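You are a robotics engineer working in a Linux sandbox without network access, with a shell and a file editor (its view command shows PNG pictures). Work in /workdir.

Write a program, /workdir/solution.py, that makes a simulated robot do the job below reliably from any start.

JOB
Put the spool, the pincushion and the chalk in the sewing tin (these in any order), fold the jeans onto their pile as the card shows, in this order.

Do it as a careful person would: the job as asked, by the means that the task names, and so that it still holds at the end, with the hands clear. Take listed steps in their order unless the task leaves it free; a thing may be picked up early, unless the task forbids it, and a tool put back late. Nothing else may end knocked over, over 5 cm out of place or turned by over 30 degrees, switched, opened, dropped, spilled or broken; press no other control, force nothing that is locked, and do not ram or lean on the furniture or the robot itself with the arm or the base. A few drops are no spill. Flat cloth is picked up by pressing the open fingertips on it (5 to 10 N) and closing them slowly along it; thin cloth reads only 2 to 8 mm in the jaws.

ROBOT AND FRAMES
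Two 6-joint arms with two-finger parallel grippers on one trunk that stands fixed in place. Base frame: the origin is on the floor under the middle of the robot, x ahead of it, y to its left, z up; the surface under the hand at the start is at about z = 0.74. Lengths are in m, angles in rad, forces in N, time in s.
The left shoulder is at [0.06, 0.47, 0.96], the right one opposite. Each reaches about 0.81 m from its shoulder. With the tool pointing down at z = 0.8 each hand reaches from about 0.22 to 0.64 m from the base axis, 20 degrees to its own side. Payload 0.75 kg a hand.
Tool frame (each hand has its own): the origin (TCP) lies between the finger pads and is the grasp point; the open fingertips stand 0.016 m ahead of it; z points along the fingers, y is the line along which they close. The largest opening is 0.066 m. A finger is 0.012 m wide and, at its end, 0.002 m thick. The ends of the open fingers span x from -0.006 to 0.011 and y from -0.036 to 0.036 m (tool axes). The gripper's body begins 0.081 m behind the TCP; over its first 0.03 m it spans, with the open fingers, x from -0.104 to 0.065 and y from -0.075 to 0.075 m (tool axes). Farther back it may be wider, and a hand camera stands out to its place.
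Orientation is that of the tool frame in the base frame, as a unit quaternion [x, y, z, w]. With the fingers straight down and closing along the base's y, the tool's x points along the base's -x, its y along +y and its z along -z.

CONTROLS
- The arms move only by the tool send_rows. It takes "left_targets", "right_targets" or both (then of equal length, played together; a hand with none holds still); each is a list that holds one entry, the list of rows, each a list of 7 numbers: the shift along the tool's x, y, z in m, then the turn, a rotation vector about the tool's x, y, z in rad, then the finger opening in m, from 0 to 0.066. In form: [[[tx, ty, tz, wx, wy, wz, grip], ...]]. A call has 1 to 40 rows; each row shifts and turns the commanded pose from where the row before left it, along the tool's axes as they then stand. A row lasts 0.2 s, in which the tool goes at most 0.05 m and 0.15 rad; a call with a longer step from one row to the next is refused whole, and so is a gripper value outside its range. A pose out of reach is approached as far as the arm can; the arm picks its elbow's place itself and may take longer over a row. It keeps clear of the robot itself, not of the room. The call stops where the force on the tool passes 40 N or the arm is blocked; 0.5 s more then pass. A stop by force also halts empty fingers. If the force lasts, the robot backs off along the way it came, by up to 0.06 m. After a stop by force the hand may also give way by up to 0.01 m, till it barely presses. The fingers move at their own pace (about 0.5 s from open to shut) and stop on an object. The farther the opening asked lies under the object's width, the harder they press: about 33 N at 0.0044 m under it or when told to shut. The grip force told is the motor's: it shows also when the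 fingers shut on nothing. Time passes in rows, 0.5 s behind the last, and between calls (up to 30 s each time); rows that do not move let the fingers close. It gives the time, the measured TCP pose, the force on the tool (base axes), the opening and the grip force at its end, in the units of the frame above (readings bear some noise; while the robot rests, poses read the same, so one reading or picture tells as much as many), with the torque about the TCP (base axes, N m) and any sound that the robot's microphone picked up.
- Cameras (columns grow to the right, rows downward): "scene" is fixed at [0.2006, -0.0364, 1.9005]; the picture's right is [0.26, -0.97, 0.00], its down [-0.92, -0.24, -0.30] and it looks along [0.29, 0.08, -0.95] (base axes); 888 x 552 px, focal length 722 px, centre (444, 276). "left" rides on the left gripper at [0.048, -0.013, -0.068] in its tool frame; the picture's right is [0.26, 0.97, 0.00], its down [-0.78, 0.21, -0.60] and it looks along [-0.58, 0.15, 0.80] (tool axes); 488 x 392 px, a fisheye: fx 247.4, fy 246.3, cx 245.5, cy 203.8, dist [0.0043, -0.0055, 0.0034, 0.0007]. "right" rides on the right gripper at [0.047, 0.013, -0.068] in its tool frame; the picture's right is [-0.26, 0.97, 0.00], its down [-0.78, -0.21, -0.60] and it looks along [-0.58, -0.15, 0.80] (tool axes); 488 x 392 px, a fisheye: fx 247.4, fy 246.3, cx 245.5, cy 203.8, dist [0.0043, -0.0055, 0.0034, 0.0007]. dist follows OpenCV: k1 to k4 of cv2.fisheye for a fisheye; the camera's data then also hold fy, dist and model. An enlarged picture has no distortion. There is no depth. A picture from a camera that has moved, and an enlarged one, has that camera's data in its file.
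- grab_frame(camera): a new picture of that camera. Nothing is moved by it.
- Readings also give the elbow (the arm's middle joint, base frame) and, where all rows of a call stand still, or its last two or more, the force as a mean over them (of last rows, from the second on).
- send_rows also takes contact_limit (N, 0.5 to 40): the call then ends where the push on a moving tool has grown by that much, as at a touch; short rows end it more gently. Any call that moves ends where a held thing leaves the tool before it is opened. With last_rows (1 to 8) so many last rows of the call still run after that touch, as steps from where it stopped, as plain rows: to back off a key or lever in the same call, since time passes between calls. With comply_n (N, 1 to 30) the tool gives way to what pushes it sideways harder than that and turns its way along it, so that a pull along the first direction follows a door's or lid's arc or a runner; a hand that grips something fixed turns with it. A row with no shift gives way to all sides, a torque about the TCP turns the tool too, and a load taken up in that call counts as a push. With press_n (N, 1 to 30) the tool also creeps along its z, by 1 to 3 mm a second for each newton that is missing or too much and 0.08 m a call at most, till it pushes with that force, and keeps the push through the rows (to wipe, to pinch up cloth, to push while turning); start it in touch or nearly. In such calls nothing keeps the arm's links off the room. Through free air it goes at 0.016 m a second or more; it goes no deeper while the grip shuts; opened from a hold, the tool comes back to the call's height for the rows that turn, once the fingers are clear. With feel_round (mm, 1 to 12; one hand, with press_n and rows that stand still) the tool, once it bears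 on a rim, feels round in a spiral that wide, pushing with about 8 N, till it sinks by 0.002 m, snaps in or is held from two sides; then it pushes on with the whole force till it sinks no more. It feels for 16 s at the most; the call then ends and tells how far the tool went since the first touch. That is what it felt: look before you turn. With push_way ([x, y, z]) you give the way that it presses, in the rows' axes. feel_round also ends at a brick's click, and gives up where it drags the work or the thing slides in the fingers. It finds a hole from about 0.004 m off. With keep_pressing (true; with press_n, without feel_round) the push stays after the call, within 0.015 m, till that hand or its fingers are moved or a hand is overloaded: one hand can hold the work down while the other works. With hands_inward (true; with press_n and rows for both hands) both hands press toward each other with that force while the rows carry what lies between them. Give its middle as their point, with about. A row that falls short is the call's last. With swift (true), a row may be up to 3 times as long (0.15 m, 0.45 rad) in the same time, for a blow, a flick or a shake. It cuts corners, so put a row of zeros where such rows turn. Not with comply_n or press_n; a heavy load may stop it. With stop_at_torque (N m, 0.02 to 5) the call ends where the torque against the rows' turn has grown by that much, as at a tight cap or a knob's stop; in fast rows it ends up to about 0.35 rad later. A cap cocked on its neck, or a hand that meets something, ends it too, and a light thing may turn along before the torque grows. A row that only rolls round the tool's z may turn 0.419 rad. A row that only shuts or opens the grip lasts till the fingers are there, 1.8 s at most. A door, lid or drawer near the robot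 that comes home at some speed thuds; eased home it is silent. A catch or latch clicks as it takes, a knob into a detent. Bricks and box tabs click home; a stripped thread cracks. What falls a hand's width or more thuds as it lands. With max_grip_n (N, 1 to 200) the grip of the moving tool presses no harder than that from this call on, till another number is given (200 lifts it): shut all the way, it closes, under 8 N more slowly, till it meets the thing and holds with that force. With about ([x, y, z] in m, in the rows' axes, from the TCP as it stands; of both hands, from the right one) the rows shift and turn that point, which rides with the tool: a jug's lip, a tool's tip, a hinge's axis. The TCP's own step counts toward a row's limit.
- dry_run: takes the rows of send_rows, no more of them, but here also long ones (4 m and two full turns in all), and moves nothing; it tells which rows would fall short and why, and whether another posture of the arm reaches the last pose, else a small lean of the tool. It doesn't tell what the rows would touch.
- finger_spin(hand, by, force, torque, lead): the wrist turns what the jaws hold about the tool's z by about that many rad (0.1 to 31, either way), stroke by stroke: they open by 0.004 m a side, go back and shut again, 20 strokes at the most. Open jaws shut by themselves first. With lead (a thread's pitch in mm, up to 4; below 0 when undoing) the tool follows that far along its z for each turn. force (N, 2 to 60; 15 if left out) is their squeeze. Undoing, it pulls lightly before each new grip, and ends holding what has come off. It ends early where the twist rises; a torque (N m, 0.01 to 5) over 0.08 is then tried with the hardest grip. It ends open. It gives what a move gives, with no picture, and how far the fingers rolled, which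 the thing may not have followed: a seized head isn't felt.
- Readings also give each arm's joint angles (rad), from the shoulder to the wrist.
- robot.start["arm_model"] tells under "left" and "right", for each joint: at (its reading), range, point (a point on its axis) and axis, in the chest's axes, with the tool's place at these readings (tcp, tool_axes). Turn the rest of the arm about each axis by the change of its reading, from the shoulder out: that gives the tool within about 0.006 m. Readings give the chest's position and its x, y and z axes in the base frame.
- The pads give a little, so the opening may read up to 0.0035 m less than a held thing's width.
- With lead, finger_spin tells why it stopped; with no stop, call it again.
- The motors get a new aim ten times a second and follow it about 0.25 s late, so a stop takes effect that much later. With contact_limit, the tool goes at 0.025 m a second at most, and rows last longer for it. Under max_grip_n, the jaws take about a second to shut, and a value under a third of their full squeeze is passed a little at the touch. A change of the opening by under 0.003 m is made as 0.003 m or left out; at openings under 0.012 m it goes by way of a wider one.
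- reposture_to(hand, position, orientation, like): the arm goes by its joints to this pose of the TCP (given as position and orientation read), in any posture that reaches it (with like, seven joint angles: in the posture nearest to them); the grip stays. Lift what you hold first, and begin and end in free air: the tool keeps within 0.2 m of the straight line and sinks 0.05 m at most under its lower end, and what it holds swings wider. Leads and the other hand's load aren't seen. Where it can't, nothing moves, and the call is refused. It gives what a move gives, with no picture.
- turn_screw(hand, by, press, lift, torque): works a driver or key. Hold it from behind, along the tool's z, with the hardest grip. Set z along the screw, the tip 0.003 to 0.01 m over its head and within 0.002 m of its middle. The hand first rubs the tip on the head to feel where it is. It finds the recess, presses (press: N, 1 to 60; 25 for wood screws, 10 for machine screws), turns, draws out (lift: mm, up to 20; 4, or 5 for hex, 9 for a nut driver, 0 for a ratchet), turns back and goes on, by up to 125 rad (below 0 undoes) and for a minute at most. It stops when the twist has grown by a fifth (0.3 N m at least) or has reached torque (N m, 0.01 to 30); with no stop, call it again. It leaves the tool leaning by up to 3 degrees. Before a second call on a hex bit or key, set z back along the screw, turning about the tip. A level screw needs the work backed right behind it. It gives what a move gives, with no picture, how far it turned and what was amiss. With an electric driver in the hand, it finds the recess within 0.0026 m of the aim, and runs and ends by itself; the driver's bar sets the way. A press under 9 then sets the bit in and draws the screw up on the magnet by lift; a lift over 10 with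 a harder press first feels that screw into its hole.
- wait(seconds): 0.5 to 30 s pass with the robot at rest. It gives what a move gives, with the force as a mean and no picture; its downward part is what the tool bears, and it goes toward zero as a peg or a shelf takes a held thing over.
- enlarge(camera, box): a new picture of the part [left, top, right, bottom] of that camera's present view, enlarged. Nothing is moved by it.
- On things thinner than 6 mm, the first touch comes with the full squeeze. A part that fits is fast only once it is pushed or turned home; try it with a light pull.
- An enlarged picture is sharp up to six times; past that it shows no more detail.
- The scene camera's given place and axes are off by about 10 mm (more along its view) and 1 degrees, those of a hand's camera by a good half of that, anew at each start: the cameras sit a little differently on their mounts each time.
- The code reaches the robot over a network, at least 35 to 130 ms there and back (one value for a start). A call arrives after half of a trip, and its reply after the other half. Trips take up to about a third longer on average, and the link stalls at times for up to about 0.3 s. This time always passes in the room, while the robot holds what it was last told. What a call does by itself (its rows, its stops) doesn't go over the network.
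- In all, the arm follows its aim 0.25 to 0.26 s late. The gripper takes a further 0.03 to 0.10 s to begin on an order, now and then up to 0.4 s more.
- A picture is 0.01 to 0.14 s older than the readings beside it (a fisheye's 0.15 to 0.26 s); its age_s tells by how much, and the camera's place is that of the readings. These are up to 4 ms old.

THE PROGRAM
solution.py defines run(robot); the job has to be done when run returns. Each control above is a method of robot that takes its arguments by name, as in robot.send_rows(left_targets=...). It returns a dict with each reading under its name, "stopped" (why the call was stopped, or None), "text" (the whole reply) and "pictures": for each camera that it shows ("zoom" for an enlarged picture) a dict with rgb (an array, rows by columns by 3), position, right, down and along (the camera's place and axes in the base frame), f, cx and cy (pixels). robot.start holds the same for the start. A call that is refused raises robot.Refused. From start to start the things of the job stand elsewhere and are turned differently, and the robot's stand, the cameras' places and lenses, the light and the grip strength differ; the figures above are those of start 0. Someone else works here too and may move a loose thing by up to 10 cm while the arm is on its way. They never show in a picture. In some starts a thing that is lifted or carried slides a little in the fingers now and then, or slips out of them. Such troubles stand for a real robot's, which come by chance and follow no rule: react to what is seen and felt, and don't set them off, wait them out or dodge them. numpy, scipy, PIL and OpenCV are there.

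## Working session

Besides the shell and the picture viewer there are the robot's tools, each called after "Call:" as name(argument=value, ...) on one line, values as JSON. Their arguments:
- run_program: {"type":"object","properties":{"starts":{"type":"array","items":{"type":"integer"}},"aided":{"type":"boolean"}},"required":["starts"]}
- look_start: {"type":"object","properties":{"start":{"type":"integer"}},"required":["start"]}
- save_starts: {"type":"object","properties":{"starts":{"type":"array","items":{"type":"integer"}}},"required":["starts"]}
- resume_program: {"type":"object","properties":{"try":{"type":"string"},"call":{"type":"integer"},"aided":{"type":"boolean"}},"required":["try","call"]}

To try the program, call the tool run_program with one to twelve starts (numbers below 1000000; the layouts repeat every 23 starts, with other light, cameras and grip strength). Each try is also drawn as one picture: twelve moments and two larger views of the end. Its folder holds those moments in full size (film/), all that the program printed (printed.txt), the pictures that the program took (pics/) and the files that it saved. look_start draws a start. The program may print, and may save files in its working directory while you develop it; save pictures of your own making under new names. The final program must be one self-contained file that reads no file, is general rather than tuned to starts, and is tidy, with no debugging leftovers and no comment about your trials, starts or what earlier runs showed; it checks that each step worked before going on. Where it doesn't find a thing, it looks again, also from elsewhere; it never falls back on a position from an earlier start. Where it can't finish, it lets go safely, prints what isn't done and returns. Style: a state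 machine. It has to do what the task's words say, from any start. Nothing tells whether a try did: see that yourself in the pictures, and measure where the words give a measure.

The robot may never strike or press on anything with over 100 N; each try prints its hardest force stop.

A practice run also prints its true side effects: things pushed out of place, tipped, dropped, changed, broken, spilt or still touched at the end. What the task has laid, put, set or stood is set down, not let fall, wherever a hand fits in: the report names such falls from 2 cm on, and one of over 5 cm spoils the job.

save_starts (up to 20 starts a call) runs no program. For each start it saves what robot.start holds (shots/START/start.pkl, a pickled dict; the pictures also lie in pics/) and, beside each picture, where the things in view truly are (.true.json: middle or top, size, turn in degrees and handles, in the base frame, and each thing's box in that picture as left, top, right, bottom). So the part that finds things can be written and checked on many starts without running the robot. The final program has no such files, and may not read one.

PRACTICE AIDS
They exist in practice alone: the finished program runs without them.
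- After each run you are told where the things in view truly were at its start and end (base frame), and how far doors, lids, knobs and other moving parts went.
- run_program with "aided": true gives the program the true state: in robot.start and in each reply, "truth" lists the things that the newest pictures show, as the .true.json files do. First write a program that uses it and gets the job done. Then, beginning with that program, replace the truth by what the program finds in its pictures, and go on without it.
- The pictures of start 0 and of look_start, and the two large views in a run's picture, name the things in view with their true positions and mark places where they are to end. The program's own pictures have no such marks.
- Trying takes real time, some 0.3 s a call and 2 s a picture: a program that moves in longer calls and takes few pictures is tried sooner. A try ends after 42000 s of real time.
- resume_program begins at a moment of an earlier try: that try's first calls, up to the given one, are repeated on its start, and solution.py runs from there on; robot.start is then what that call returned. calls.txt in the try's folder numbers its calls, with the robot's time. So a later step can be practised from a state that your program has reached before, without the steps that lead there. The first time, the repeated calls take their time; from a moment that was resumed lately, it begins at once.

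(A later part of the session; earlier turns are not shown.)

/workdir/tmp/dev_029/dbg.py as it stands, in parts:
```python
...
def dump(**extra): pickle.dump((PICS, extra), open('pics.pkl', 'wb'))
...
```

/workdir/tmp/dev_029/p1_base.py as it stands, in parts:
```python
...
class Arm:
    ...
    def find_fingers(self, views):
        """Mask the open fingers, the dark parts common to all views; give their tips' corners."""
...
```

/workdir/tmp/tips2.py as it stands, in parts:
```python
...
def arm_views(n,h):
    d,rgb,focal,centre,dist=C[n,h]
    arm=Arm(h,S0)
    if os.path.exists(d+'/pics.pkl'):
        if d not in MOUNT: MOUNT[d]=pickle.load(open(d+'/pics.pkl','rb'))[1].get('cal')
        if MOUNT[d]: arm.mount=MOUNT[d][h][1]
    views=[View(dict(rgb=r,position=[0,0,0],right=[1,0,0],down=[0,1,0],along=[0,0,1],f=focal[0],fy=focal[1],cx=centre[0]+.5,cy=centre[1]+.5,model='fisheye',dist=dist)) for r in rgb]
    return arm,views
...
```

Call:
run_program(starts=[119,203,142,165,121,122,123,124,125,126,127,128], aided=true)

```text
start 119: the program ran to its end; ended at 269 s after 210 calls; force stops 0; side effects: none; picture: runs/029_start119/film.png
truly, at the start (base frame, m): spool middle [0.655, 0.477, 0.76], turned 40.0 degrees; sewing tin top [0.43, 0.37, 0.744], turned -90.0 degrees; pincushion middle [0.642, -0.464, 0.757], turned 20.0 degrees; chalk middle [0.621, 0.296, 0.75], turned -97.0 degrees; blue jeans middle [0.469, -0.036, 0.744], its own corners (two of the hem, then the upper outer ends) [[0.271, -0.349, 0.749], [0.646, -0.361, 0.749], [0.603, 0.284, 0.747], [0.356, 0.292, 0.751]], the middle of its top edge [0.479, 0.289, 0.742], 100% lying open; folded jeans middle [0.436, -0.511, 0.779], turned -101.0 degrees; folded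 jeans middle [0.433, -0.508, 0.753], turned -104.0 degrees; sewing tin middle [0.43, 0.37, 0.757], turned -90.0 degrees
truly, at the end (base frame, m): spool middle [0.468, 0.371, 0.764], turned 40.0 degrees; sewing tin top [0.435, 0.372, 0.744], turned -91.0 degrees; pincushion middle [0.405, 0.371, 0.761], turned 83.0 degrees; chalk middle [0.501, 0.369, 0.754], turned -91.0 degrees; blue jeans middle [0.438, -0.508, 0.806], its own corners (two of the hem, then the upper outer ends) [[0.363, -0.55, 0.817], [0.346, -0.561, 0.807], [0.544, -0.555, 0.821], [0.53, -0.547, 0.832]], the middle of its top edge [0.565, -0.439, 0.807], 24% lying open; folded jeans middle [0.436, -0.511, 0.779], turned -101.0 degrees; folded jeans middle [0.433, -0.508, 0.753], turned -104.0 degrees; sewing tin middle [0.435, 0.372, 0.757], turned -91.0 degrees
Done: the things are in the tin, the jeans within 3 mm of the pile.

start 203: the program ran to its end; ended at 279 s after 218 calls; force stops 0; side effects: none; picture: runs/029_start203/film.png
truly, at the start (base frame, m): spool middle [0.59, 0.405, 0.76], turned -88.0 degrees; sewing tin top [0.43, 0.47, 0.744], turned -90.0 degrees; pincushion middle [0.625, -0.382, 0.757], turned -45.0 degrees; chalk middle [0.549, 0.575, 0.75], turned 96.0 degrees; blue jeans middle [0.442, 0.051, 0.744], its own corners (two of the hem, then the upper outer ends) [[0.268, -0.276, 0.749], [0.643, -0.26, 0.749], [0.556, 0.38, 0.748], [0.305, 0.369, 0.751]], the middle of its top edge [0.429, 0.376, 0.742], 100% lying open; folded jeans middle [0.407, -0.451, 0.779], turned -96.0 degrees; folded jeans middle [0.404, -0.446, 0.753], turned -99.0 degrees; sewing tin middle [0.43, 0.47, 0.757], turned -90.0 degrees
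truly, at the end (base frame, m): spool middle [0.441, 0.469, 0.764], turned -81.0 degrees; sewing tin top [0.436, 0.471, 0.744], turned -90.0 degrees; pincushion middle [0.389, 0.471, 0.761], turned 24.0 degrees; chalk middle [0.492, 0.469, 0.754], turned 0.0 degrees; blue jeans middle [0.408, -0.455, 0.806], its own corners (two of the hem, then the upper outer ends) [[0.356, -0.495, 0.818], [0.324, -0.503, 0.808], [0.519, -0.485, 0.823], [0.501, -0.478, 0.834]], the middle of its top edge [0.521, -0.37, 0.808], 23% lying open; folded jeans middle [0.407, -0.451, 0.779], turned -96.0 degrees; folded jeans middle [0.404, -0.446, 0.753], turned -99.0 degrees; sewing tin middle [0.436, 0.471, 0.757], turned -90.0 degrees
Done: the things are in the tin, the jeans within 2 mm of the pile.

start 142: the program ran to its end; ended at 344 s after 310 calls; force stops 1, the hardest at 41 N; side effects: sewing tin was pushed out of place; jeans pins was dropped, not set down; jeans chalk was dropped, not set down; pincushion was let fall 9 cm into its place; chalk was let fall 9 cm into its place; picture: runs/029_start142/film.png
truly, at the start (base frame, m): spool middle [0.655, 0.477, 0.76], turned 40.0 degrees; sewing tin top [0.43, 0.37, 0.744], turned -90.0 degrees; pincushion middle [0.642, -0.464, 0.757], turned 20.0 degrees; chalk middle [0.622, 0.295, 0.75], turned -97.0 degrees; blue jeans middle [0.469, -0.036, 0.744], its own corners (two of the hem, then the upper outer ends) [[0.271, -0.349, 0.749], [0.646, -0.362, 0.749], [0.603, 0.284, 0.747], [0.356, 0.292, 0.751]], the middle of its top edge [0.48, 0.289, 0.742], 100% lying open; sewing tin middle [0.43, 0.37, 0.757], turned -90.0 degrees
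truly, at the end (base frame, m): spool middle [0.299, 0.31, 0.765], turned 44.0 degrees; sewing tin top [0.267, 0.307, 0.745], turned -89.0 degrees; pincushion middle [0.263, 0.291, 0.762], turned 84.0 degrees; chalk middle [0.332, 0.313, 0.756], turned -89.0 degrees; blue jeans middle [0.469, -0.036, 0.744], its own corners (two of the hem, then the upper outer ends) [[0.27, -0.349, 0.749], [0.647, -0.362, 0.749], [0.606, 0.284, 0.746], [0.357, 0.29, 0.747]], the middle of its top edge [0.479, 0.289, 0.742], 100% lying open; folded jeans middle [0.436, -0.511, 0.779], turned -101.0 degrees; folded jeans middle [0.433, -0.508, 0.753], turned -104.0 degrees; sewing tin middle [0.267, 0.307, 0.758], turned -89.0 degrees
Stopped: could not find the pincushion. Not done: pincushion, jeans.

start 165: the program ran to its end; ended at 253 s after 206 calls; force stops 0; side effects: none; picture: runs/029_start165/film.png
truly, at the start (base frame, m): spool middle [0.655, 0.477, 0.76], turned 40.0 degrees; sewing tin top [0.43, 0.37, 0.744], turned -90.0 degrees; pincushion middle [0.642, -0.464, 0.757], turned 20.0 degrees; chalk middle [0.622, 0.295, 0.75], turned -97.0 degrees; blue jeans middle [0.469, -0.036, 0.744], its own corners (two of the hem, then the upper outer ends) [[0.271, -0.349, 0.749], [0.646, -0.362, 0.749], [0.603, 0.284, 0.747], [0.356, 0.292, 0.751]], the middle of its top edge [0.48, 0.289, 0.742], 100% lying open; sewing tin middle [0.43, 0.37, 0.757], turned -90.0 degrees
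truly, at the end (base frame, m): spool middle [0.46, 0.369, 0.764], turned 40.0 degrees; sewing tin top [0.431, 0.37, 0.744], turned -90.0 degrees; pincushion middle [0.39, 0.373, 0.761], turned 86.0 degrees; chalk middle [0.495, 0.369, 0.754], turned -90.0 degrees; blue jeans middle [0.433, -0.515, 0.806], its own corners (two of the hem, then the upper outer ends) [[0.358, -0.57, 0.818], [0.341, -0.566, 0.807], [0.54, -0.561, 0.822], [0.524, -0.557, 0.833]], the middle of its top edge [0.561, -0.448, 0.81], 24% lying open; folded jeans middle [0.436, -0.511, 0.779], turned -101.0 degrees; folded jeans middle [0.433, -0.508, 0.753], turned -104.0 degrees; sewing tin middle [0.431, 0.37, 0.757], turned -90.0 degrees
Done: the things are in the tin, the jeans within 2 mm of the pile.

start 121: the program ran to its end; ended at 277 s after 207 calls; force stops 0; side effects: none; picture: runs/029_start121/film.png
truly, at the start (base frame, m): spool middle [0.647, 0.383, 0.76], turned 155.0 degrees; sewing tin top [0.43, 0.37, 0.744], turned -90.0 degrees; pincushion middle [0.671, -0.43, 0.757], turned 5.0 degrees; chalk middle [0.567, 0.447, 0.75], turned 80.0 degrees; blue jeans middle [0.464, -0.041, 0.744], its own corners (two of the hem, then the upper outer ends) [[0.262, -0.352, 0.749], [0.637, -0.369, 0.749], [0.606, 0.277, 0.748], [0.355, 0.288, 0.751]], the middle of its top edge [0.479, 0.284, 0.742], 100% lying open; sewing tin middle [0.43, 0.37, 0.757], turned -90.0 degrees
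truly, at the end (base frame, m): spool middle [0.441, 0.372, 0.764], turned 165.0 degrees; sewing tin top [0.431, 0.371, 0.744], turned -89.0 degrees; pincushion middle [0.381, 0.37, 0.761], turned 62.0 degrees; chalk middle [0.485, 0.372, 0.754], turned 1.0 degrees; blue jeans middle [0.391, -0.516, 0.806], its own corners (two of the hem, then the upper outer ends) [[0.317, -0.566, 0.817], [0.296, -0.571, 0.812], [0.501, -0.559, 0.82], [0.487, -0.554, 0.833]], the middle of its top edge [0.516, -0.444, 0.809], 23% lying open; folded jeans middle [0.387, -0.513, 0.779], turned -96.0 degrees; folded jeans middle [0.384, -0.508, 0.753], turned -99.0 degrees; sewing tin middle [0.431, 0.371, 0.757], turned -89.0 degrees
Done: the things are in the tin, the jeans within 4 mm of the pile.

start 122: the program ran to its end; ended at 267 s after 208 calls; force stops 0; side effects: none; picture: runs/029_start122/film.png
truly, at the start (base frame, m): spool middle [0.6, 0.321, 0.76], turned -35.0 degrees; sewing tin top [0.38, 0.47, 0.744], turned -90.0 degrees; pincushion middle [0.559, -0.503, 0.757], turned -132.0 degrees; chalk middle [0.632, 0.472, 0.75], turned 89.0 degrees; blue jeans middle [0.392, 0.057, 0.744], its own corners (two of the hem, then the upper outer ends) [[0.185, -0.25, 0.749], [0.56, -0.273, 0.749], [0.539, 0.373, 0.748], [0.288, 0.388, 0.751]], the middle of its top edge [0.412, 0.381, 0.742], 100% lying open; sewing tin middle [0.38, 0.47, 0.757], turned -90.0 degrees; folded jeans middle [0.374, -0.386, 0.779], turned -87.0 degrees; folded jeans middle [0.366, -0.377, 0.753], turned -90.0 degrees; folding card middle [0.721, -0.062, 0.873], turned -93.0 degrees
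truly, at the end (base frame, m): spool middle [0.44, 0.471, 0.764], turned -19.0 degrees; sewing tin top [0.381, 0.471, 0.744], turned -90.0 degrees; pincushion middle [0.339, 0.472, 0.761], turned -29.0 degrees; chalk middle [0.397, 0.472, 0.754], turned 0.0 degrees; blue jeans middle [0.384, -0.388, 0.806], its own corners (two of the hem, then the upper outer ends) [[0.338, -0.478, 0.812], [0.315, -0.451, 0.808], [0.499, -0.405, 0.819], [0.484, -0.414, 0.833]], the middle of its top edge [0.492, -0.297, 0.815], 24% lying open; folded jeans middle [0.374, -0.386, 0.779], turned -87.0 degrees; folded jeans middle [0.366, -0.377, 0.753], turned -90.0 degrees; sewing tin middle [0.381, 0.471, 0.757], turned -90.0 degrees
Done: the things are in the tin, the jeans within 8 mm of the pile.

start 123: the program ran to its end; ended at 264 s after 204 calls; force stops 0; side effects: none; picture: runs/029_start123/film.png
truly, at the start (base frame, m): spool middle [0.601, 0.606, 0.76], turned 103.0 degrees; sewing tin top [0.38, 0.52, 0.744], turned -90.0 degrees; pincushion middle [0.585, -0.31, 0.757], turned -64.0 degrees; chalk middle [0.613, 0.358, 0.75], turned -7.0 degrees; blue jeans middle [0.42, 0.097, 0.744], its own corners (two of the hem, then the upper outer ends) [[0.232, -0.223, 0.749], [0.608, -0.223, 0.749], [0.548, 0.421, 0.748], [0.296, 0.421, 0.751]], the middle of its top edge [0.42, 0.422, 0.742], 100% lying open; folded jeans middle [0.388, -0.385, 0.779], turned -83.0 degrees; sewing tin middle [0.38, 0.52, 0.757], turned -90.0 degrees; folded jeans middle [0.377, -0.378, 0.753], turned -85.0 degrees
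truly, at the end (base frame, m): spool middle [0.441, 0.519, 0.764], turned 88.0 degrees; sewing tin top [0.38, 0.52, 0.744], turned -90.0 degrees; pincushion middle [0.33, 0.519, 0.761], turned 24.0 degrees; chalk middle [0.395, 0.519, 0.754], turned -1.0 degrees; blue jeans middle [0.387, -0.387, 0.806], its own corners (two of the hem, then the upper outer ends) [[0.333, -0.433, 0.82], [0.31, -0.455, 0.811], [0.505, -0.393, 0.82], [0.489, -0.394, 0.831]], the middle of its top edge [0.485, -0.28, 0.81], 24% lying open; folded jeans middle [0.388, -0.385, 0.779], turned -83.0 degrees; folded jeans middle [0.377, -0.378, 0.753], turned -85.0 degrees; sewing tin middle [0.38, 0.52, 0.757], turned -90.0 degrees
Done: the things are in the tin, the jeans within 2 mm of the pile.

start 124: the program ran to its end; ended at 280 s after 206 calls; force stops 0; side effects: none; picture: runs/029_start124/film.png
truly, at the start (base frame, m): spool middle [0.719, 0.279, 0.76], turned 6.0 degrees; sewing tin top [0.454, 0.423, 0.744], turned 174.0 degrees; pincushion middle [0.664, -0.418, 0.757], turned 123.0 degrees; chalk middle [0.587, 0.427, 0.75], turned 76.0 degrees; blue jeans middle [0.402, -0.038, 0.744], its own corners (two of the hem, then the upper outer ends) [[0.201, -0.349, 0.749], [0.576, -0.365, 0.749], [0.543, 0.281, 0.748], [0.292, 0.291, 0.751]], the middle of its top edge [0.416, 0.287, 0.742], 100% lying open; folded jeans middle [0.387, -0.543, 0.779], turned -70.0 degrees; folded jeans middle [0.377, -0.541, 0.753], turned -73.0 degrees; sewing tin middle [0.454, 0.423, 0.757], turned 174.0 degrees
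truly, at the end (base frame, m): spool middle [0.454, 0.418, 0.764], turned -64.0 degrees; sewing tin top [0.451, 0.423, 0.744], turned 174.0 degrees; pincushion middle [0.454, 0.472, 0.761], turned 98.0 degrees; chalk middle [0.445, 0.37, 0.754], turned -96.0 degrees; blue jeans middle [0.394, -0.545, 0.807], its own corners (two of the hem, then the upper outer ends) [[0.355, -0.609, 0.819], [0.327, -0.612, 0.809], [0.509, -0.533, 0.822], [0.494, -0.539, 0.833]], the middle of its top edge [0.469, -0.427, 0.811], 23% lying open; folded jeans middle [0.387, -0.543, 0.779], turned -70.0 degrees; folded jeans middle [0.377, -0.541, 0.753], turned -73.0 degrees; sewing tin middle [0.451, 0.423, 0.757], turned 174.0 degrees
Done: the things are in the tin, the jeans within 2 mm of the pile.

start 125: the program ran to its end; ended at 268 s after 215 calls; force stops 0; side effects: none; picture: runs/029_start125/film.png
truly, at the start (base frame, m): spool middle [0.425, 0.601, 0.76], turned -69.0 degrees; sewing tin top [0.38, 0.47, 0.744], turned -90.0 degrees; pincushion middle [0.619, -0.334, 0.757], turned 68.0 degrees; chalk middle [0.562, 0.452, 0.75], turned -102.0 degrees; blue jeans middle [0.42, 0.047, 0.744], its own corners (two of the hem, then the upper outer ends) [[0.232, -0.273, 0.749], [0.608, -0.273, 0.749], [0.547, 0.371, 0.748], [0.296, 0.371, 0.751]], the middle of its top edge [0.42, 0.372, 0.742], 100% lying open; sewing tin middle [0.38, 0.47, 0.757], turned -90.0 degrees
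truly, at the end (base frame, m): spool middle [0.441, 0.469, 0.764], turned -90.0 degrees; pincushion middle [0.333, 0.469, 0.761], turned 173.0 degrees; chalk middle [0.395, 0.469, 0.754], turned 178.0 degrees; blue jeans middle [0.392, -0.454, 0.806], its own corners (two of the hem, then the upper outer ends) [[0.328, -0.529, 0.816], [0.304, -0.528, 0.806], [0.507, -0.481, 0.817], [0.488, -0.487, 0.828]], the middle of its top edge [0.51, -0.374, 0.815], 23% lying open; folded jeans middle [0.39, -0.453, 0.779], turned -90.0 degrees; folded jeans middle [0.387, -0.444, 0.753], turned -93.0 degrees; sewing tin middle [0.38, 0.47, 0.757], turned -90.0 degrees
Done: the things are in the tin, the jeans within 2 mm of the pile.

start 126: the program ran to its end; ended at 321 s after 314 calls; force stops 0; side effects: none; picture: runs/029_start126/film.png
truly, at the start (base frame, m): spool middle [0.573, 0.455, 0.76], turned 19.0 degrees; sewing tin top [0.43, 0.47, 0.744], turned -90.0 degrees; pincushion middle [0.682, -0.431, 0.757], turned -155.0 degrees; chalk middle [0.637, 0.544, 0.75], turned 66.0 degrees; blue jeans middle [0.485, 0.055, 0.744], its own corners (two of the hem, then the upper outer ends) [[0.274, -0.249, 0.749], [0.648, -0.278, 0.749], [0.636, 0.369, 0.748], [0.386, 0.387, 0.751]], the middle of its top edge [0.509, 0.379, 0.742], 100% lying open; sewing tin middle [0.43, 0.47, 0.757], turned -90.0 degrees
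truly, at the end (base frame, m): spool middle [0.491, 0.471, 0.764], turned 22.0 degrees; sewing tin top [0.43, 0.47, 0.744], turned -90.0 degrees; pincushion middle [0.682, -0.431, 0.757], turned -155.0 degrees; chalk middle [0.637, 0.544, 0.75], turned 66.0 degrees; blue jeans middle [0.485, 0.055, 0.744], its own corners (two of the hem, then the upper outer ends) [[0.274, -0.249, 0.749], [0.648, -0.278, 0.749], [0.636, 0.369, 0.748], [0.386, 0.387, 0.751]], the middle of its top edge [0.509, 0.379, 0.742], 100% lying open; folded jeans middle [0.407, -0.429, 0.779], turned -100.0 degrees; folded jeans middle [0.404, -0.426, 0.753], turned -103.0 degrees; sewing tin middle [0.43, 0.47, 0.757], turned -90.0 degrees
Stopped: could not find the chalk. Not done: chalk, pincushion, jeans.

start 127: the program ran to its end; ended at 268 s after 211 calls; force stops 0; side effects: none; picture: runs/029_start127/film.png
truly, at the start (base frame, m): spool middle [0.588, 0.584, 0.76], turned 158.0 degrees; sewing tin top [0.43, 0.47, 0.744], turned -90.0 degrees; pincushion middle [0.689, -0.399, 0.757], turned 163.0 degrees; chalk middle [0.684, 0.404, 0.75], turned 78.0 degrees; blue jeans middle [0.435, 0.044, 0.744], its own corners (two of the hem, then the upper outer ends) [[0.248, -0.276, 0.749], [0.624, -0.275, 0.749], [0.561, 0.369, 0.748], [0.31, 0.367, 0.751]], the middle of its top edge [0.434, 0.369, 0.742], 100% lying open; sewing tin middle [0.43, 0.47, 0.757], turned -90.0 degrees
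truly, at the end (base frame, m): spool middle [0.491, 0.469, 0.764], turned 145.0 degrees; sewing tin top [0.431, 0.47, 0.744], turned -90.0 degrees; pincushion middle [0.391, 0.471, 0.761], turned -133.0 degrees; chalk middle [0.456, 0.47, 0.754], turned 89.0 degrees; blue jeans middle [0.417, -0.421, 0.806], its own corners (two of the hem, then the upper outer ends) [[0.342, -0.461, 0.817], [0.316, -0.456, 0.812], [0.531, -0.461, 0.821], [0.519, -0.454, 0.832]], the middle of its top edge [0.544, -0.346, 0.807], 24% lying open; folded jeans middle [0.42, -0.415, 0.779], turned -99.0 degrees; folded jeans middle [0.417, -0.412, 0.753], turned -102.0 degrees; sewing tin middle [0.431, 0.47, 0.757], turned -90.0 degrees
Done: the things are in the tin, the jeans within 2 mm of the pile.

start 128: the program ran to its end; ended at 270 s after 214 calls; force stops 0; side effects: none; picture: runs/029_start128/film.png
truly, at the start (base frame, m): spool middle [0.712, 0.314, 0.76], turned 145.0 degrees; sewing tin top [0.43, 0.42, 0.744], turned -90.0 degrees; pincushion middle [0.582, -0.417, 0.757], turned -112.0 degrees; chalk middle [0.626, 0.365, 0.75], turned -20.0 degrees; blue jeans middle [0.428, -0.002, 0.744], its own corners (two of the hem, then the upper outer ends) [[0.249, -0.327, 0.749], [0.624, -0.316, 0.749], [0.546, 0.326, 0.748], [0.295, 0.318, 0.751]], the middle of its top edge [0.419, 0.323, 0.742], 100% lying open; sewing tin middle [0.43, 0.42, 0.757], turned -90.0 degrees
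truly, at the end (base frame, m): spool middle [0.44, 0.419, 0.764], turned 156.0 degrees; sewing tin top [0.43, 0.421, 0.744], turned -90.0 degrees; pincushion middle [0.383, 0.423, 0.761], turned -54.0 degrees; chalk middle [0.486, 0.421, 0.754], turned -2.0 degrees; blue jeans middle [0.404, -0.512, 0.806], its own corners (two of the hem, then the upper outer ends) [[0.349, -0.582, 0.817], [0.326, -0.586, 0.808], [0.525, -0.519, 0.819], [0.509, -0.521, 0.827]], the middle of its top edge [0.508, -0.406, 0.809], 24% lying open; folded jeans middle [0.395, -0.502, 0.779], turned -79.0 degrees; folded jeans middle [0.384, -0.498, 0.753], turned -82.0 degrees; sewing tin middle [0.43, 0.421, 0.757], turned -90.0 degrees
Done: the things are in the tin, the jeans within 8 mm of the pile.
```

```bash
cd /workdir; cut -c1-210 runs/029_start142/log.txt | awk '/pincushion t=/{f=1} f' | sed -n 18,75p
```

```text
== approach_thing pincushion t=212
hover     t=218.9/318 l [ 0.4506 -0.0276  0.8163] z=[ 0.42 -0.15 -0.9 ] F=[1.6, -2.2, 2.7] w=0.0659 g=0.0
   saw pincushion [ 0.478 -0.036] yaw 0 g 0.740 fit 0.87 shape 0 err [ 7. -1.] dyaw -66 true z 0.757 tilt 0
== take_thing pincushion t=219
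down      t=223.2/321 l [ 0.4793 -0.0357  0.7451] z=[ 0.52 -0.1  -0.85] F=[-3.0, 4.3, 2.3] w=0.0659 g=0.0
   aim [ 0.4804 -0.0367  0.744 ] yaw -10 lean 32 width 0.048 blocked False (0, 0.0)
settled   t=223.2/321 l [ 0.4793 -0.0357  0.7451] z=[ 0.52 -0.1  -0.85] F=[-3.0, 4.3, 2.3] w=0.0659 g=0.0
shut      t=225.3/324 l [ 0.4803 -0.037   0.7448] z=[ 0.52 -0.1  -0.85] F=[-2.4, 3.7, 3.3] w=0.047 g=11.4
   saw pincushion [ 0.478 -0.036] yaw 0 g 0.740 fit 0.87 shape 0 err [ 7. -0.] dyaw -66 true z 0.757 tilt 0
== stow_thing pincushion t=225
carried   t=230.1/328 l [0.2131 0.3031 0.842 ] z=[ 0.44  0.   -0.9 ] F=[3.2, -5.3, -3.0] w=0.047 g=10.0
   no tin
   saw tin [0.277 0.32 ] yaw -2 g 0.740 fit 0.67 shape 0 err [10. 13.] dyaw -3 true z 0.758 tilt 1
== stow_thing pincushion t=230
carried   t=231.9/332 l [0.2157 0.3223 0.8413] z=[ 0.44 -0.02 -0.9 ] F=[3.1, -4.1, -3.3] w=0.047 g=10.8
   no tin
   saw tin [0.301 0.312] yaw 175 g 0.740 fit 0.74 shape 0 err [34.  5.] dyaw -6 true z 0.758 tilt 1
== stow_thing pincushion t=232
carried   t=234.0/336 l [0.2402 0.3192 0.84  ] z=[ 0.44 -0.03 -0.9 ] F=[0.0, -0.3, -5.4] w=0.047 g=10.7
   saw tin [0.285 0.305] yaw 170 g 0.740 fit 0.92 shape 0 err [18. -2.] dyaw -11 true z 0.758 tilt 1
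== stow_thing pincushion t=234
carried   t=235.8/338 l [0.2242 0.316  0.8391] z=[ 0.43 -0.07 -0.9 ] F=[0.5, -3.7, -3.0] w=0.047 g=10.8
   saw tin [0.308 0.293] yaw 168 g 0.740 fit 0.74 shape 0 err [ 41. -14.] dyaw -13 true z 0.758 tilt 1
== stow_thing pincushion t=236
carried   t=237.8/341 l [0.2482 0.307  0.8412] z=[ 0.43 -0.09 -0.9 ] F=[0.3, -0.3, -5.6] w=0.047 g=10.5
   saw tin [0.221 0.309] yaw -1 g 0.740 fit 0.92 shape 0 err [-46.   2.] dyaw -2 true z 0.758 tilt 1
== stow_thing pincushion t=238
      ! stopped in row 7 (left hand): the held thing left the tool; the commanded pose is now the measured one ['stopped in row 7 (left hand): the held thing left the tool; the commanded pose is now the measure
carried   t=241.2/345 l [0.1606 0.3052 0.8426] z=[ 0.44 -0.02 -0.9 ] F=[-0.4, -1.9, 0.3] w=0.0093 g=0.0
   no pincushion
   no pincushion
   no pincushion
   no pincushion
   no pincushion
   no pincushion
   no pincushion
   no pincushion
FAILED Traceback (most recent call last):
  File "solution.py", line 1811, in run
    job.run()
    ~~~~~~~^^
  File "solution.py", line 1200, in run
    state = state()
  File "solution.py", line 1453, in stow_thing
    return self.after_mishap(self.stow_thing)
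           ~~~~~~~~~~~~~~~~~^^^^^^^^^^^^^^^^^
  File "solution.py", line 1414, in after_mishap
    self.search(self.name)
    ~~~~~~~~~~~^^^^^^^^^^^
  File "solution.py", line 1257, in search
    earlier = self.attempt(f"find the {name}", 8)
  File "solution.py", line 1206, in attempt
    raise Failed(f"could not {step}")
<run_path>.Failed: could not find the pincushion

END ['pincushion', 'jeans'] {'find the spread jeans': 1, 'get all three things into the tin': 3, 'take hold of the chalk': 3, 'bring the chalk over the tin': 8, 'find the chalk': 2, 'put the chalk in the tin': 
```

```bash
cd /workdir && cut -c1-160 runs/029_start126/log.txt | grep -n "chalk\|==" | head -24; python3 tmp/see.py 4 400 "029/126:cal0l,cal2l,check,check#2,check#3,check#4,search,hover"
```

```text
1:== calibrate None t=0
7:   no chalk
9:== check_tin None t=31
12:   no chalk
14:== choose_thing None t=34
15:   saw chalk [0.628 0.538] yaw 71 g 0.740 fit 0.82 shape 2 err [-9. -6.] dyaw 5 true z 0.75 tilt 0
16:== approach_thing spool t=36
20:== choose_thing spool t=42
21:== approach_thing spool t=42
25:== choose_thing spool t=74
26:== approach_thing spool t=74
30:== choose_thing spool t=79
31:== approach_thing spool t=79
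35:== choose_thing spool t=112
36:== approach_thing spool t=112
40:== choose_thing spool t=117
41:== approach_thing spool t=117
45:== choose_thing spool t=149
46:== approach_thing spool t=149
50:== choose_thing spool t=154
51:== approach_thing spool t=154
54:== take_thing spool t=158
60:== stow_thing spool t=166
70:== check_tin spool t=180
```

View /workdir/tmp/t.png

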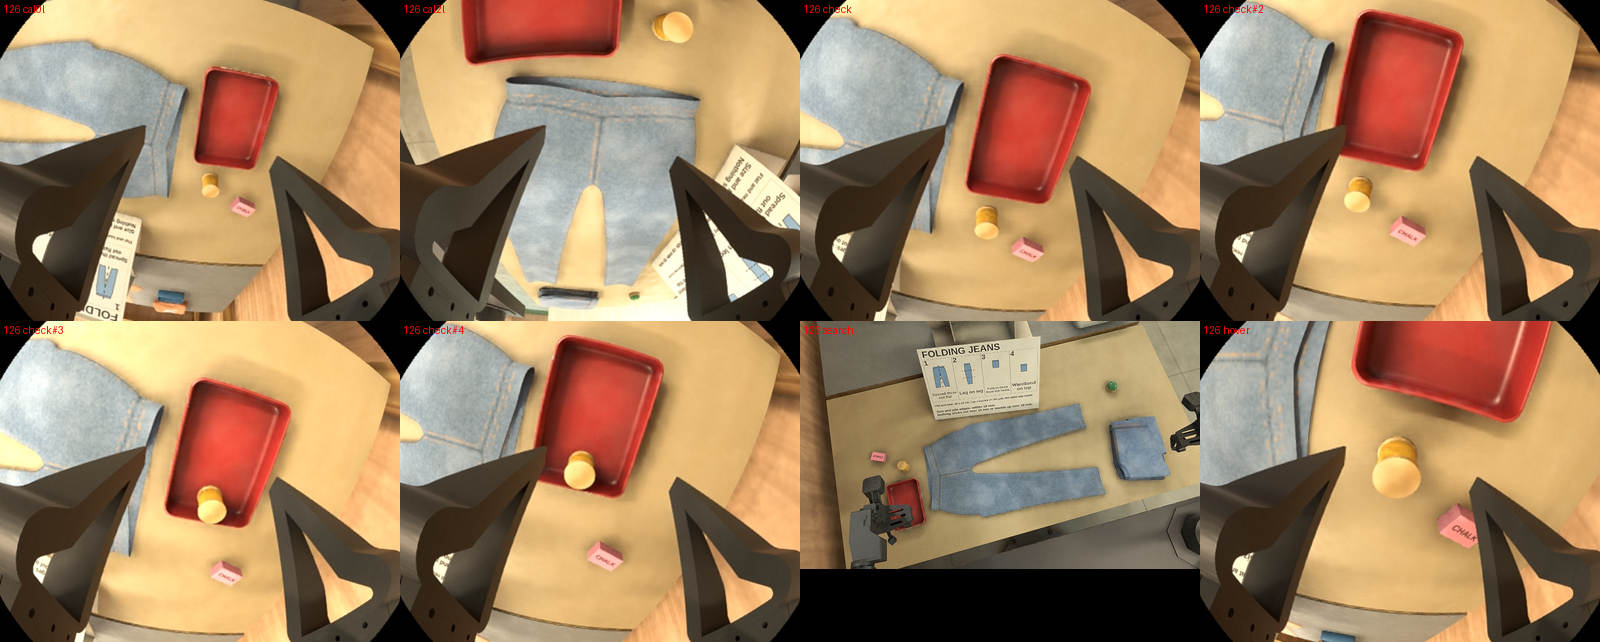

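```bash
cd /workdir; cut -c1-170 runs/029_start142/log.txt | sed -n 4,78p | grep -v "no pincushion\|no spool"
```

```text
   pile [ 0.4349 -0.508 ] -14.3 [0.2322 0.1777] ('true', array([ 0.0018, -0.0026]), 3.3)
   saw tin [0.438 0.371] yaw -2 g 0.740 fit 0.97 shape 0 err [8. 1.] dyaw -2 true z 0.757 tilt 0
   saw spool [0.667 0.474] yaw 0 g 0.740 fit 0.89 shape 0 err [12. -3.] dyaw -40 true z 0.76 tilt 0
   saw chalk [0.631 0.286] yaw 83 g 0.740 fit 0.87 shape 0 err [ 9. -9.] dyaw -0 true z 0.75 tilt 0
   saw pincushion [ 0.643 -0.468] yaw 0 g 0.740 fit 0.83 shape 0 err [ 1. -4.] dyaw -20 true z 0.757 tilt 0
== check_tin None t=29
   saw tin [0.436 0.368] yaw -1 g 0.740 fit 0.97 shape 0 err [ 6. -2.] dyaw -1 true z 0.757 tilt 0
   saw chalk [0.628 0.292] yaw 76 g 0.740 fit 0.86 shape 0 err [ 6. -3.] dyaw -7 true z 0.75 tilt 0
== choose_thing None t=32
== approach_thing chalk t=32
hover     t=34.8/52 l [0.6079 0.2983 0.8187] z=[ 0.14 -0.03 -0.99] F=[-10.0, 2.1, 0.6] w=0.0659 g=0.0
   saw chalk [0.629 0.293] yaw 80 g 0.740 fit 0.92 shape 0 err [ 7. -2.] dyaw -3 true z 0.75 tilt 0
== take_thing chalk t=35
down      t=37.4/54 l [0.6392 0.2918 0.7411] z=[ 0.13 -0.02 -0.99] F=[0.3, 0.6, 2.1] w=0.0659 g=0.0
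   aim [0.6382 0.2914 0.744 ] yaw -10 lean 8 width 0.05 blocked False (0, 0.008)
settled   t=39.3/55 l [0.6362 0.2921 0.7415] z=[ 0.13 -0.02 -0.99] F=[2.2, -1.2, -4.7] w=0.0659 g=0.0
shut      t=41.4/61 l [0.6376 0.2923 0.7453] z=[ 0.13 -0.02 -0.99] F=[-3.8, 0.1, -3.9] w=0.0496 g=10.5
   saw chalk [0.629 0.293] yaw 80 g 0.740 fit 0.92 shape 0 err [ 7. -3.] dyaw -3 true z 0.752 tilt 0
== stow_thing chalk t=41
      ! stopped in row 9 (left hand): the held thing left the tool; the commanded pose is now the measured one ['stopped in row 9 (left hand): the held thing left the too
carried   t=44.2/68 l [0.4874 0.3375 0.8209] z=[ 0.13 -0.01 -0.99] F=[0.3, -0.3, 0.5] w=0.0339 g=0.1
   saw chalk [0.548 0.32 ] yaw 85 g 0.740 fit 0.87 shape 1 err [ 8. -2.] dyaw 2 true z 0.75 tilt 0
== choose_thing chalk t=68
== approach_thing chalk t=68
hover     t=72.5/96 l [0.5499 0.3415 0.8165] z=[-0.  0. -1.] F=[-8.6, 1.3, 1.6] w=0.0659 g=0.1
   saw chalk [0.546 0.315] yaw 84 g 0.740 fit 0.91 shape 0 err [ 6. -7.] dyaw 1 true z 0.75 tilt 0
== take_thing chalk t=72
down      t=75.1/99 l [0.5434 0.3081 0.7425] z=[-0.01 -0.   -1.  ] F=[1.7, -0.2, 13.6] w=0.0659 g=0.8
   aim [0.5456 0.3073 0.744 ] yaw -96 lean 0 width 0.032 blocked False (0, 0.008)
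settled   t=77.1/103 l [0.5481 0.3058 0.7442] z=[ 0. -0. -1.] F=[0.9, -1.9, 1.8] w=0.0659 g=0.0
shut      t=83.0/115 l [0.5449 0.3069 0.7429] z=[-0.01  0.   -1.  ] F=[-2.9, 0.7, 3.0] w=0.0349 g=10.5
   saw chalk [0.546 0.315] yaw 84 g 0.740 fit 0.91 shape 0 err [ 5. -7.] dyaw -3 true z 0.75 tilt 0
== stow_thing chalk t=83
carried   t=87.3/122 l [0.4003 0.3686 0.8379] z=[ 0.01 -0.   -1.  ] F=[7.2, -2.1, -4.3] w=0.0346 g=9.6
   saw tin [0.396 0.253] yaw 88 g 0.740 fit 0.95 shape 0 err [ 39. -18.] dyaw -2 true z 0.85 tilt 1
== stow_thing chalk t=87
carried   t=91.3/127 l [0.3955 0.2897 0.8365] z=[-0.01  0.01 -1.  ] F=[-5.4, 3.4, -1.7] w=0.0346 g=11.0
   saw tin [0.282 0.307] yaw -6 g 0.740 fit 0.85 shape 0 err [ -7. -20.] dyaw -6 true z 0.85 tilt 0
== stow_thing chalk t=91
      ! stopped in row 8 (left hand): the force on the tool passed its limit at 41 N (the readings are from after the stop); the commanded pose is now the mea ['stopped i
carried   t=93.7/131 l [0.3709 0.303  0.8424] z=[ 0.09 -0.03 -1.  ] F=[-4.7, 2.6, 0.1] w=0.0496 g=0.3
      ! None ['heard: thud']
   saw chalk [0.378 0.326] yaw 94 g 0.740 fit 0.96 shape 0 err [9. 2.] dyaw -2 true z 0.75 tilt 0
== choose_thing chalk t=124
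== approach_thing chalk t=124
hover     t=126.9/175 l [0.3478 0.3246 0.8264] z=[-0.  0. -1.] F=[1.1, -0.3, 2.6] w=0.0659 g=0.0
   saw chalk [0.376 0.323] yaw 93 g 0.740 fit 0.75 shape 1 err [ 7. -1.] dyaw -3 true z 0.75 tilt 0
== take_thing chalk t=127
down      t=129.5/180 l [0.3728 0.3257 0.7424] z=[-0.01  0.   -1.  ] F=[1.7, -0.9, 3.7] w=0.0659 g=0.1
   aim [0.3756 0.323  0.744 ] yaw 3 lean 0 width 0.05 blocked False (0, 0.0)
settled   t=130.5/190 l [0.3772 0.3213 0.7439] z=[ 0.  0. -1.] F=[-2.7, 1.5, 0.8] w=0.0659 g=0.1
shut      t=132.7/208 l [0.3783 0.3196 0.744 ] z=[ 0.01 -0.   -1.  ] F=[-2.0, 1.1, 0.0] w=0.0493 g=10.6
   saw chalk [0.376 0.323] yaw 93 g 0.740 fit 0.75 shape 1 err [6. 3.] dyaw -1 true z 0.75 tilt 0
== stow_thing chalk t=133
carried   t=135.6/215 l [0.2472 0.3122 0.8412] z=[-0.  0. -1.] F=[5.1, -3.0, -4.5] w=0.0493 g=10.6
   saw tin [0.264 0.298] yaw 170 g 0.740 fit 0.88 shape 0 err [-2. -9.] dyaw -12 true z 0.758 tilt 1
== stow_thing chalk t=136
carried   t=137.4/217 l [0.226  0.3054 0.8378] z=[-0.01  0.   -1.  ] F=[2.8, -2.7, -2.8] w=0.0493 g=10.5
   saw tin [0.302 0.297] yaw 90 g 0.740 fit 0.91 shape 0 err [ 36. -10.] dyaw 88 true z 0.758 tilt 1
== stow_thing chalk t=137
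carried   t=141.3/222 l [0.3    0.3325 0.8381] z=[-0.  0. -1.] F=[-4.4, 2.0, 0.2] w=0.0493 g=10.4
   saw tin [0.271 0.31 ] yaw 2 g 0.740 fit 0.94 shape 0 err [5. 3.] dyaw -0 true z 0.758 tilt 1
== stow_thing chalk t=141
carried   t=145.3/227 l [0.2355 0.3112 0.8393] z=[-0.01  0.   -1.  ] F=[4.3, -3.2, -3.5] w=0.0493 g=10.4
   saw tin [0.271 0.31 ] yaw 2 g 0.740 fit 0.94 shape 0 err [5. 3.] dyaw -0 true z 0.758 tilt 1
   slot -0.072 0.047 0.069 0.072 []
lowered   t=147.6/230 l [0.3195 0.3125 0.7961] z=[-0.01  0.   -1.  ] F=[-3.8, 2.2, 1.1] w=0.0493 g=10.4
lowered   t=148.7/231 l [0.32   0.3114 0.7577] z=[-0.  0. -1.] F=[1.8, -0.6, 2.0] w=0.0493 g=10.2
lowered   t=149.7/234 l [0.3414 0.3124 0.758 ] z=[-0.    0.01 -1.  ] F=[-5.8, 2.9, 0.7] w=0.0493 g=10.0
touched   t=152.3/242 l [0.3412 0.3135 0.7517] z=[-0.01  0.01 -1.  ] F=[-5.8, 3.7, 8.2] w=0.0493 g=10.9
   aim [0.3428 0.3118 0.748 ]
   true {'name': 'chalk', 'centre': [0.333, 0.313, 0.755], 'size': [0.05, 0.032, 0.02], 'yaw': -89.0, 'tilt': 1, 'foot_top_z': [0.744, 0.765]}
== check_tin chalk t=155
```

```bash
cd /workdir; grep -A1 "left the tool" runs/*/log.txt | grep -v "^--" | sed 's/; the commanded.*//' | cut -c1-170; grep -h "blocked" runs/029_start{119,165}/log.txt | head -8; cat runs/029_start142/printed.txt | head; grep -c . runs/*/printed.txt | wc -l
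```

```text
runs/014_start3/log.txt:      ! stopped in row 7 (right hand): the held thing left the tool
runs/014_start3/log.txt-carried   t=110.8/129 r [ 0.5486 -0.4083  0.8263] z=[ 0.23  0.03 -0.97] F=[-3.3, 0.1, -1.1] w=0.026 g=0.0
runs/014_start3/log.txt:      ! stopped in row 6 (left hand): the held thing left the tool
runs/014_start3/log.txt-carried   t=155.3/177 l [0.4703 0.0034 0.8227] z=[ 0.16 -0.13 -0.98] F=[-8.7, 10.1, -0.1] w=0.041 g=0.1
runs/015_start13/log.txt:      ! stopped in row 6 (left hand): the held thing left the tool
runs/015_start13/log.txt-carried   t=44.1/57 l [0.5629 0.3748 0.8242] z=[ 0.05 -0.01 -1.  ] F=[-2.4, 0.5, 0.3] w=0.0 g=0.0
runs/015_start15/log.txt:      ! stopped in row 6 (left hand): the held thing left the tool
runs/015_start15/log.txt-carried   t=125.7/149 l [0.4732 0.0262 0.8174] z=[ 0.1  -0.1  -0.99] F=[-10.2, 9.8, -0.3] w=0.0315 g=0.1
runs/015_start18/log.txt:      ! stopped in row 7 (right hand): the held thing left the tool
runs/015_start18/log.txt-carried   t=109.8/128 r [ 0.6415 -0.3507  0.8121] z=[ 0.51  0.11 -0.85] F=[-4.1, -0.9, 0.4] w=0.0207 g=0.0
runs/019_start105/log.txt:      ! stopped in row 4 (left hand): the held thing left the tool
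runs/019_start105/log.txt-carried   t=44.3/75 l [0.6316 0.3623 0.8215] z=[ 0.05 -0.01 -1.  ] F=[-14.4, 2.2, -0.5] w=0.0202 g=0.0
runs/027_start1/log.txt:      ! stopped in row 4 (left hand): the held thing left the tool
runs/027_start1/log.txt-RES 4 3 3.2 0.0 25.3 -55 0 -0.05
runs/029_start125/log.txt:      ! stopped in row 10 (left hand): the held thing left the tool
runs/029_start125/log.txt-carried   t=126.4/149 l [0.3978 0.1651 0.828 ] z=[ 0.02 -0.01 -1.  ] F=[-1.7, 1.1, -0.6] w=0.0081 g=0.0
runs/029_start142/log.txt:      ! stopped in row 9 (left hand): the held thing left the tool
runs/029_start142/log.txt-carried   t=44.2/68 l [0.4874 0.3375 0.8209] z=[ 0.13 -0.01 -0.99] F=[0.3, -0.3, 0.5] w=0.0339 g=0.1
runs/029_start142/log.txt:      ! stopped in row 7 (left hand): the held thing left the tool
runs/029_start142/log.txt-carried   t=241.2/345 l [0.1606 0.3052 0.8426] z=[ 0.44 -0.02 -0.9 ] F=[-0.4, -1.9, 0.3] w=0.0093 g=0.0
   aim [0.6345 0.2934 0.744 ] yaw -11 lean 6 width 0.05 blocked False (0, 0.008)
   aim [0.6619 0.4775 0.744 ] yaw 1 lean 8 width 0.034 blocked False (0, 0.0)
   aim [ 0.6458 -0.4627  0.744 ] yaw 1 lean 6 width 0.047 blocked False (0, 0.0)
   aim [ 0.4755 -0.0322  0.744 ] yaw -20 lean 26 width 0.047 blocked False (0, 0.0)
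   aim [0.6359 0.293  0.744 ] yaw -8 lean 6 width 0.05 blocked False (0, 0.008)
   aim [0.6638 0.4753 0.744 ] yaw 1 lean 8 width 0.034 blocked False (0, 0.0)
   aim [ 0.6447 -0.4631  0.744 ] yaw 1 lean 6 width 0.047 blocked False (0, 0.0)
   aim [ 0.4771 -0.0356  0.744 ] yaw -21 lean 26 width 0.047 blocked False (0, 0.0)
Stopped: could not find the pincushion. Not done: pincushion, jeans.
162
```

```bash
cd /workdir && python3 tmp/tips.py >/dev/null && cat > tmp/cast.py <<'E'
exec(open('tmp/tips2.py').read().split("if __name__")[0])
rows={}
for k in C:
    arm,views=arm_views(*k); arm.find_fingers(views); T=[];D=[]; per=[]
    for v in views:
        px=v.smooth[10:200:3,100:390:3][~arm.fingers[10:200:3,100:390:3]]; px=px[(px.max(1)<245)&(px.min(1)>25)]
        per.append(px)
    px=np.concatenate(per); c=np.log(px[:,[0,2]]/px[:,1:2]); b=c[:,1]-c[:,0]
    q=np.clip((b+1)*128,0,255).astype(np.uint8)
    H=ndimage.gaussian_filter1d(np.bincount(q,minlength=256).astype(float),4)
    t=cv2.threshold(q[(q>30)],0,1,cv2.THRESH_OTSU)[0]
    tab,den=np.median(c[q<=t],0),np.median(c[q>t],0)
    var=np.std([np.median(np.log(p[:,2]/p[:,0])[np.log(p[:,2]/p[:,0])>t/128-1]) for p in per if (np.log(p[:,2]/p[:,0])>t/128-1).sum()>200])
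    rows[k]=np.r_[tab,den,(q>t).mean(),np.median(px[q<=t,1]),np.median(px[q>t,1]),var]
pickle.dump(rows,open('tmp/cast.pkl','wb'))
A=np.array(list(rows.values())); K=list(rows); np.set_printoptions(precision=3,suppress=True,linewidth=150)
print('table r,b | denim r,b | share, tableG, denimG, var'); print('mean',A.mean(0)); print('sd  ',A.std(0)); print('diff sd',(A[:,:2]-A[:,2:4]).std(0))
for j in (0,1):
    o=np.argsort(A[:,j]+A[:,j+2])
    for i in list(o[:2])+list(o[-3:]): print(j,K[i],A[i])
print(rows[126,'left'],rows[126,'right'])
E
python3 tmp/cast.py
```

```text
table r,b | denim r,b | share, tableG, denimG, var
mean [  0.115  -0.286  -0.126   0.093   0.518 167.003 151.721   0.017]
sd   [ 0.039  0.038  0.039  0.035  0.06  18.282 18.929  0.008]
diff sd [0.014 0.018]
0 (200, 'left') [  0.009  -0.176  -0.246   0.202   0.508 160.722 147.268   0.039]
0 (118, 'left') [  0.012  -0.199  -0.22    0.147   0.492 206.133 187.998   0.017]
0 (201, 'left') [  0.207  -0.24   -0.084   0.069   0.712 136.314 218.522   0.018]
0 (126, 'left') [  0.191  -0.371  -0.048  -0.003   0.634 163.076 180.871   0.017]
0 (208, 'left') [  0.197  -0.344  -0.042   0.035   0.592 154.015 170.031   0.013]
1 (126, 'left') [  0.191  -0.371  -0.048  -0.003   0.634 163.076 180.871   0.017]
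1 (110, 'left') [  0.148  -0.371  -0.1     0.03    0.457 141.292 138.36    0.02 ]
1 (6, 'right') [  0.046  -0.226  -0.205   0.175   0.512 174.814 146.594   0.015]
1 (200, 'right') [  0.073  -0.22   -0.181   0.17    0.456 172.234 148.825   0.012]
1 (200, 'left') [  0.009  -0.176  -0.246   0.202   0.508 160.722 147.268   0.039]
[  0.191  -0.371  -0.048  -0.003   0.634 163.076 180.871   0.017] [  0.106  -0.335  -0.131   0.054   0.444 173.141 141.805   0.016]
```

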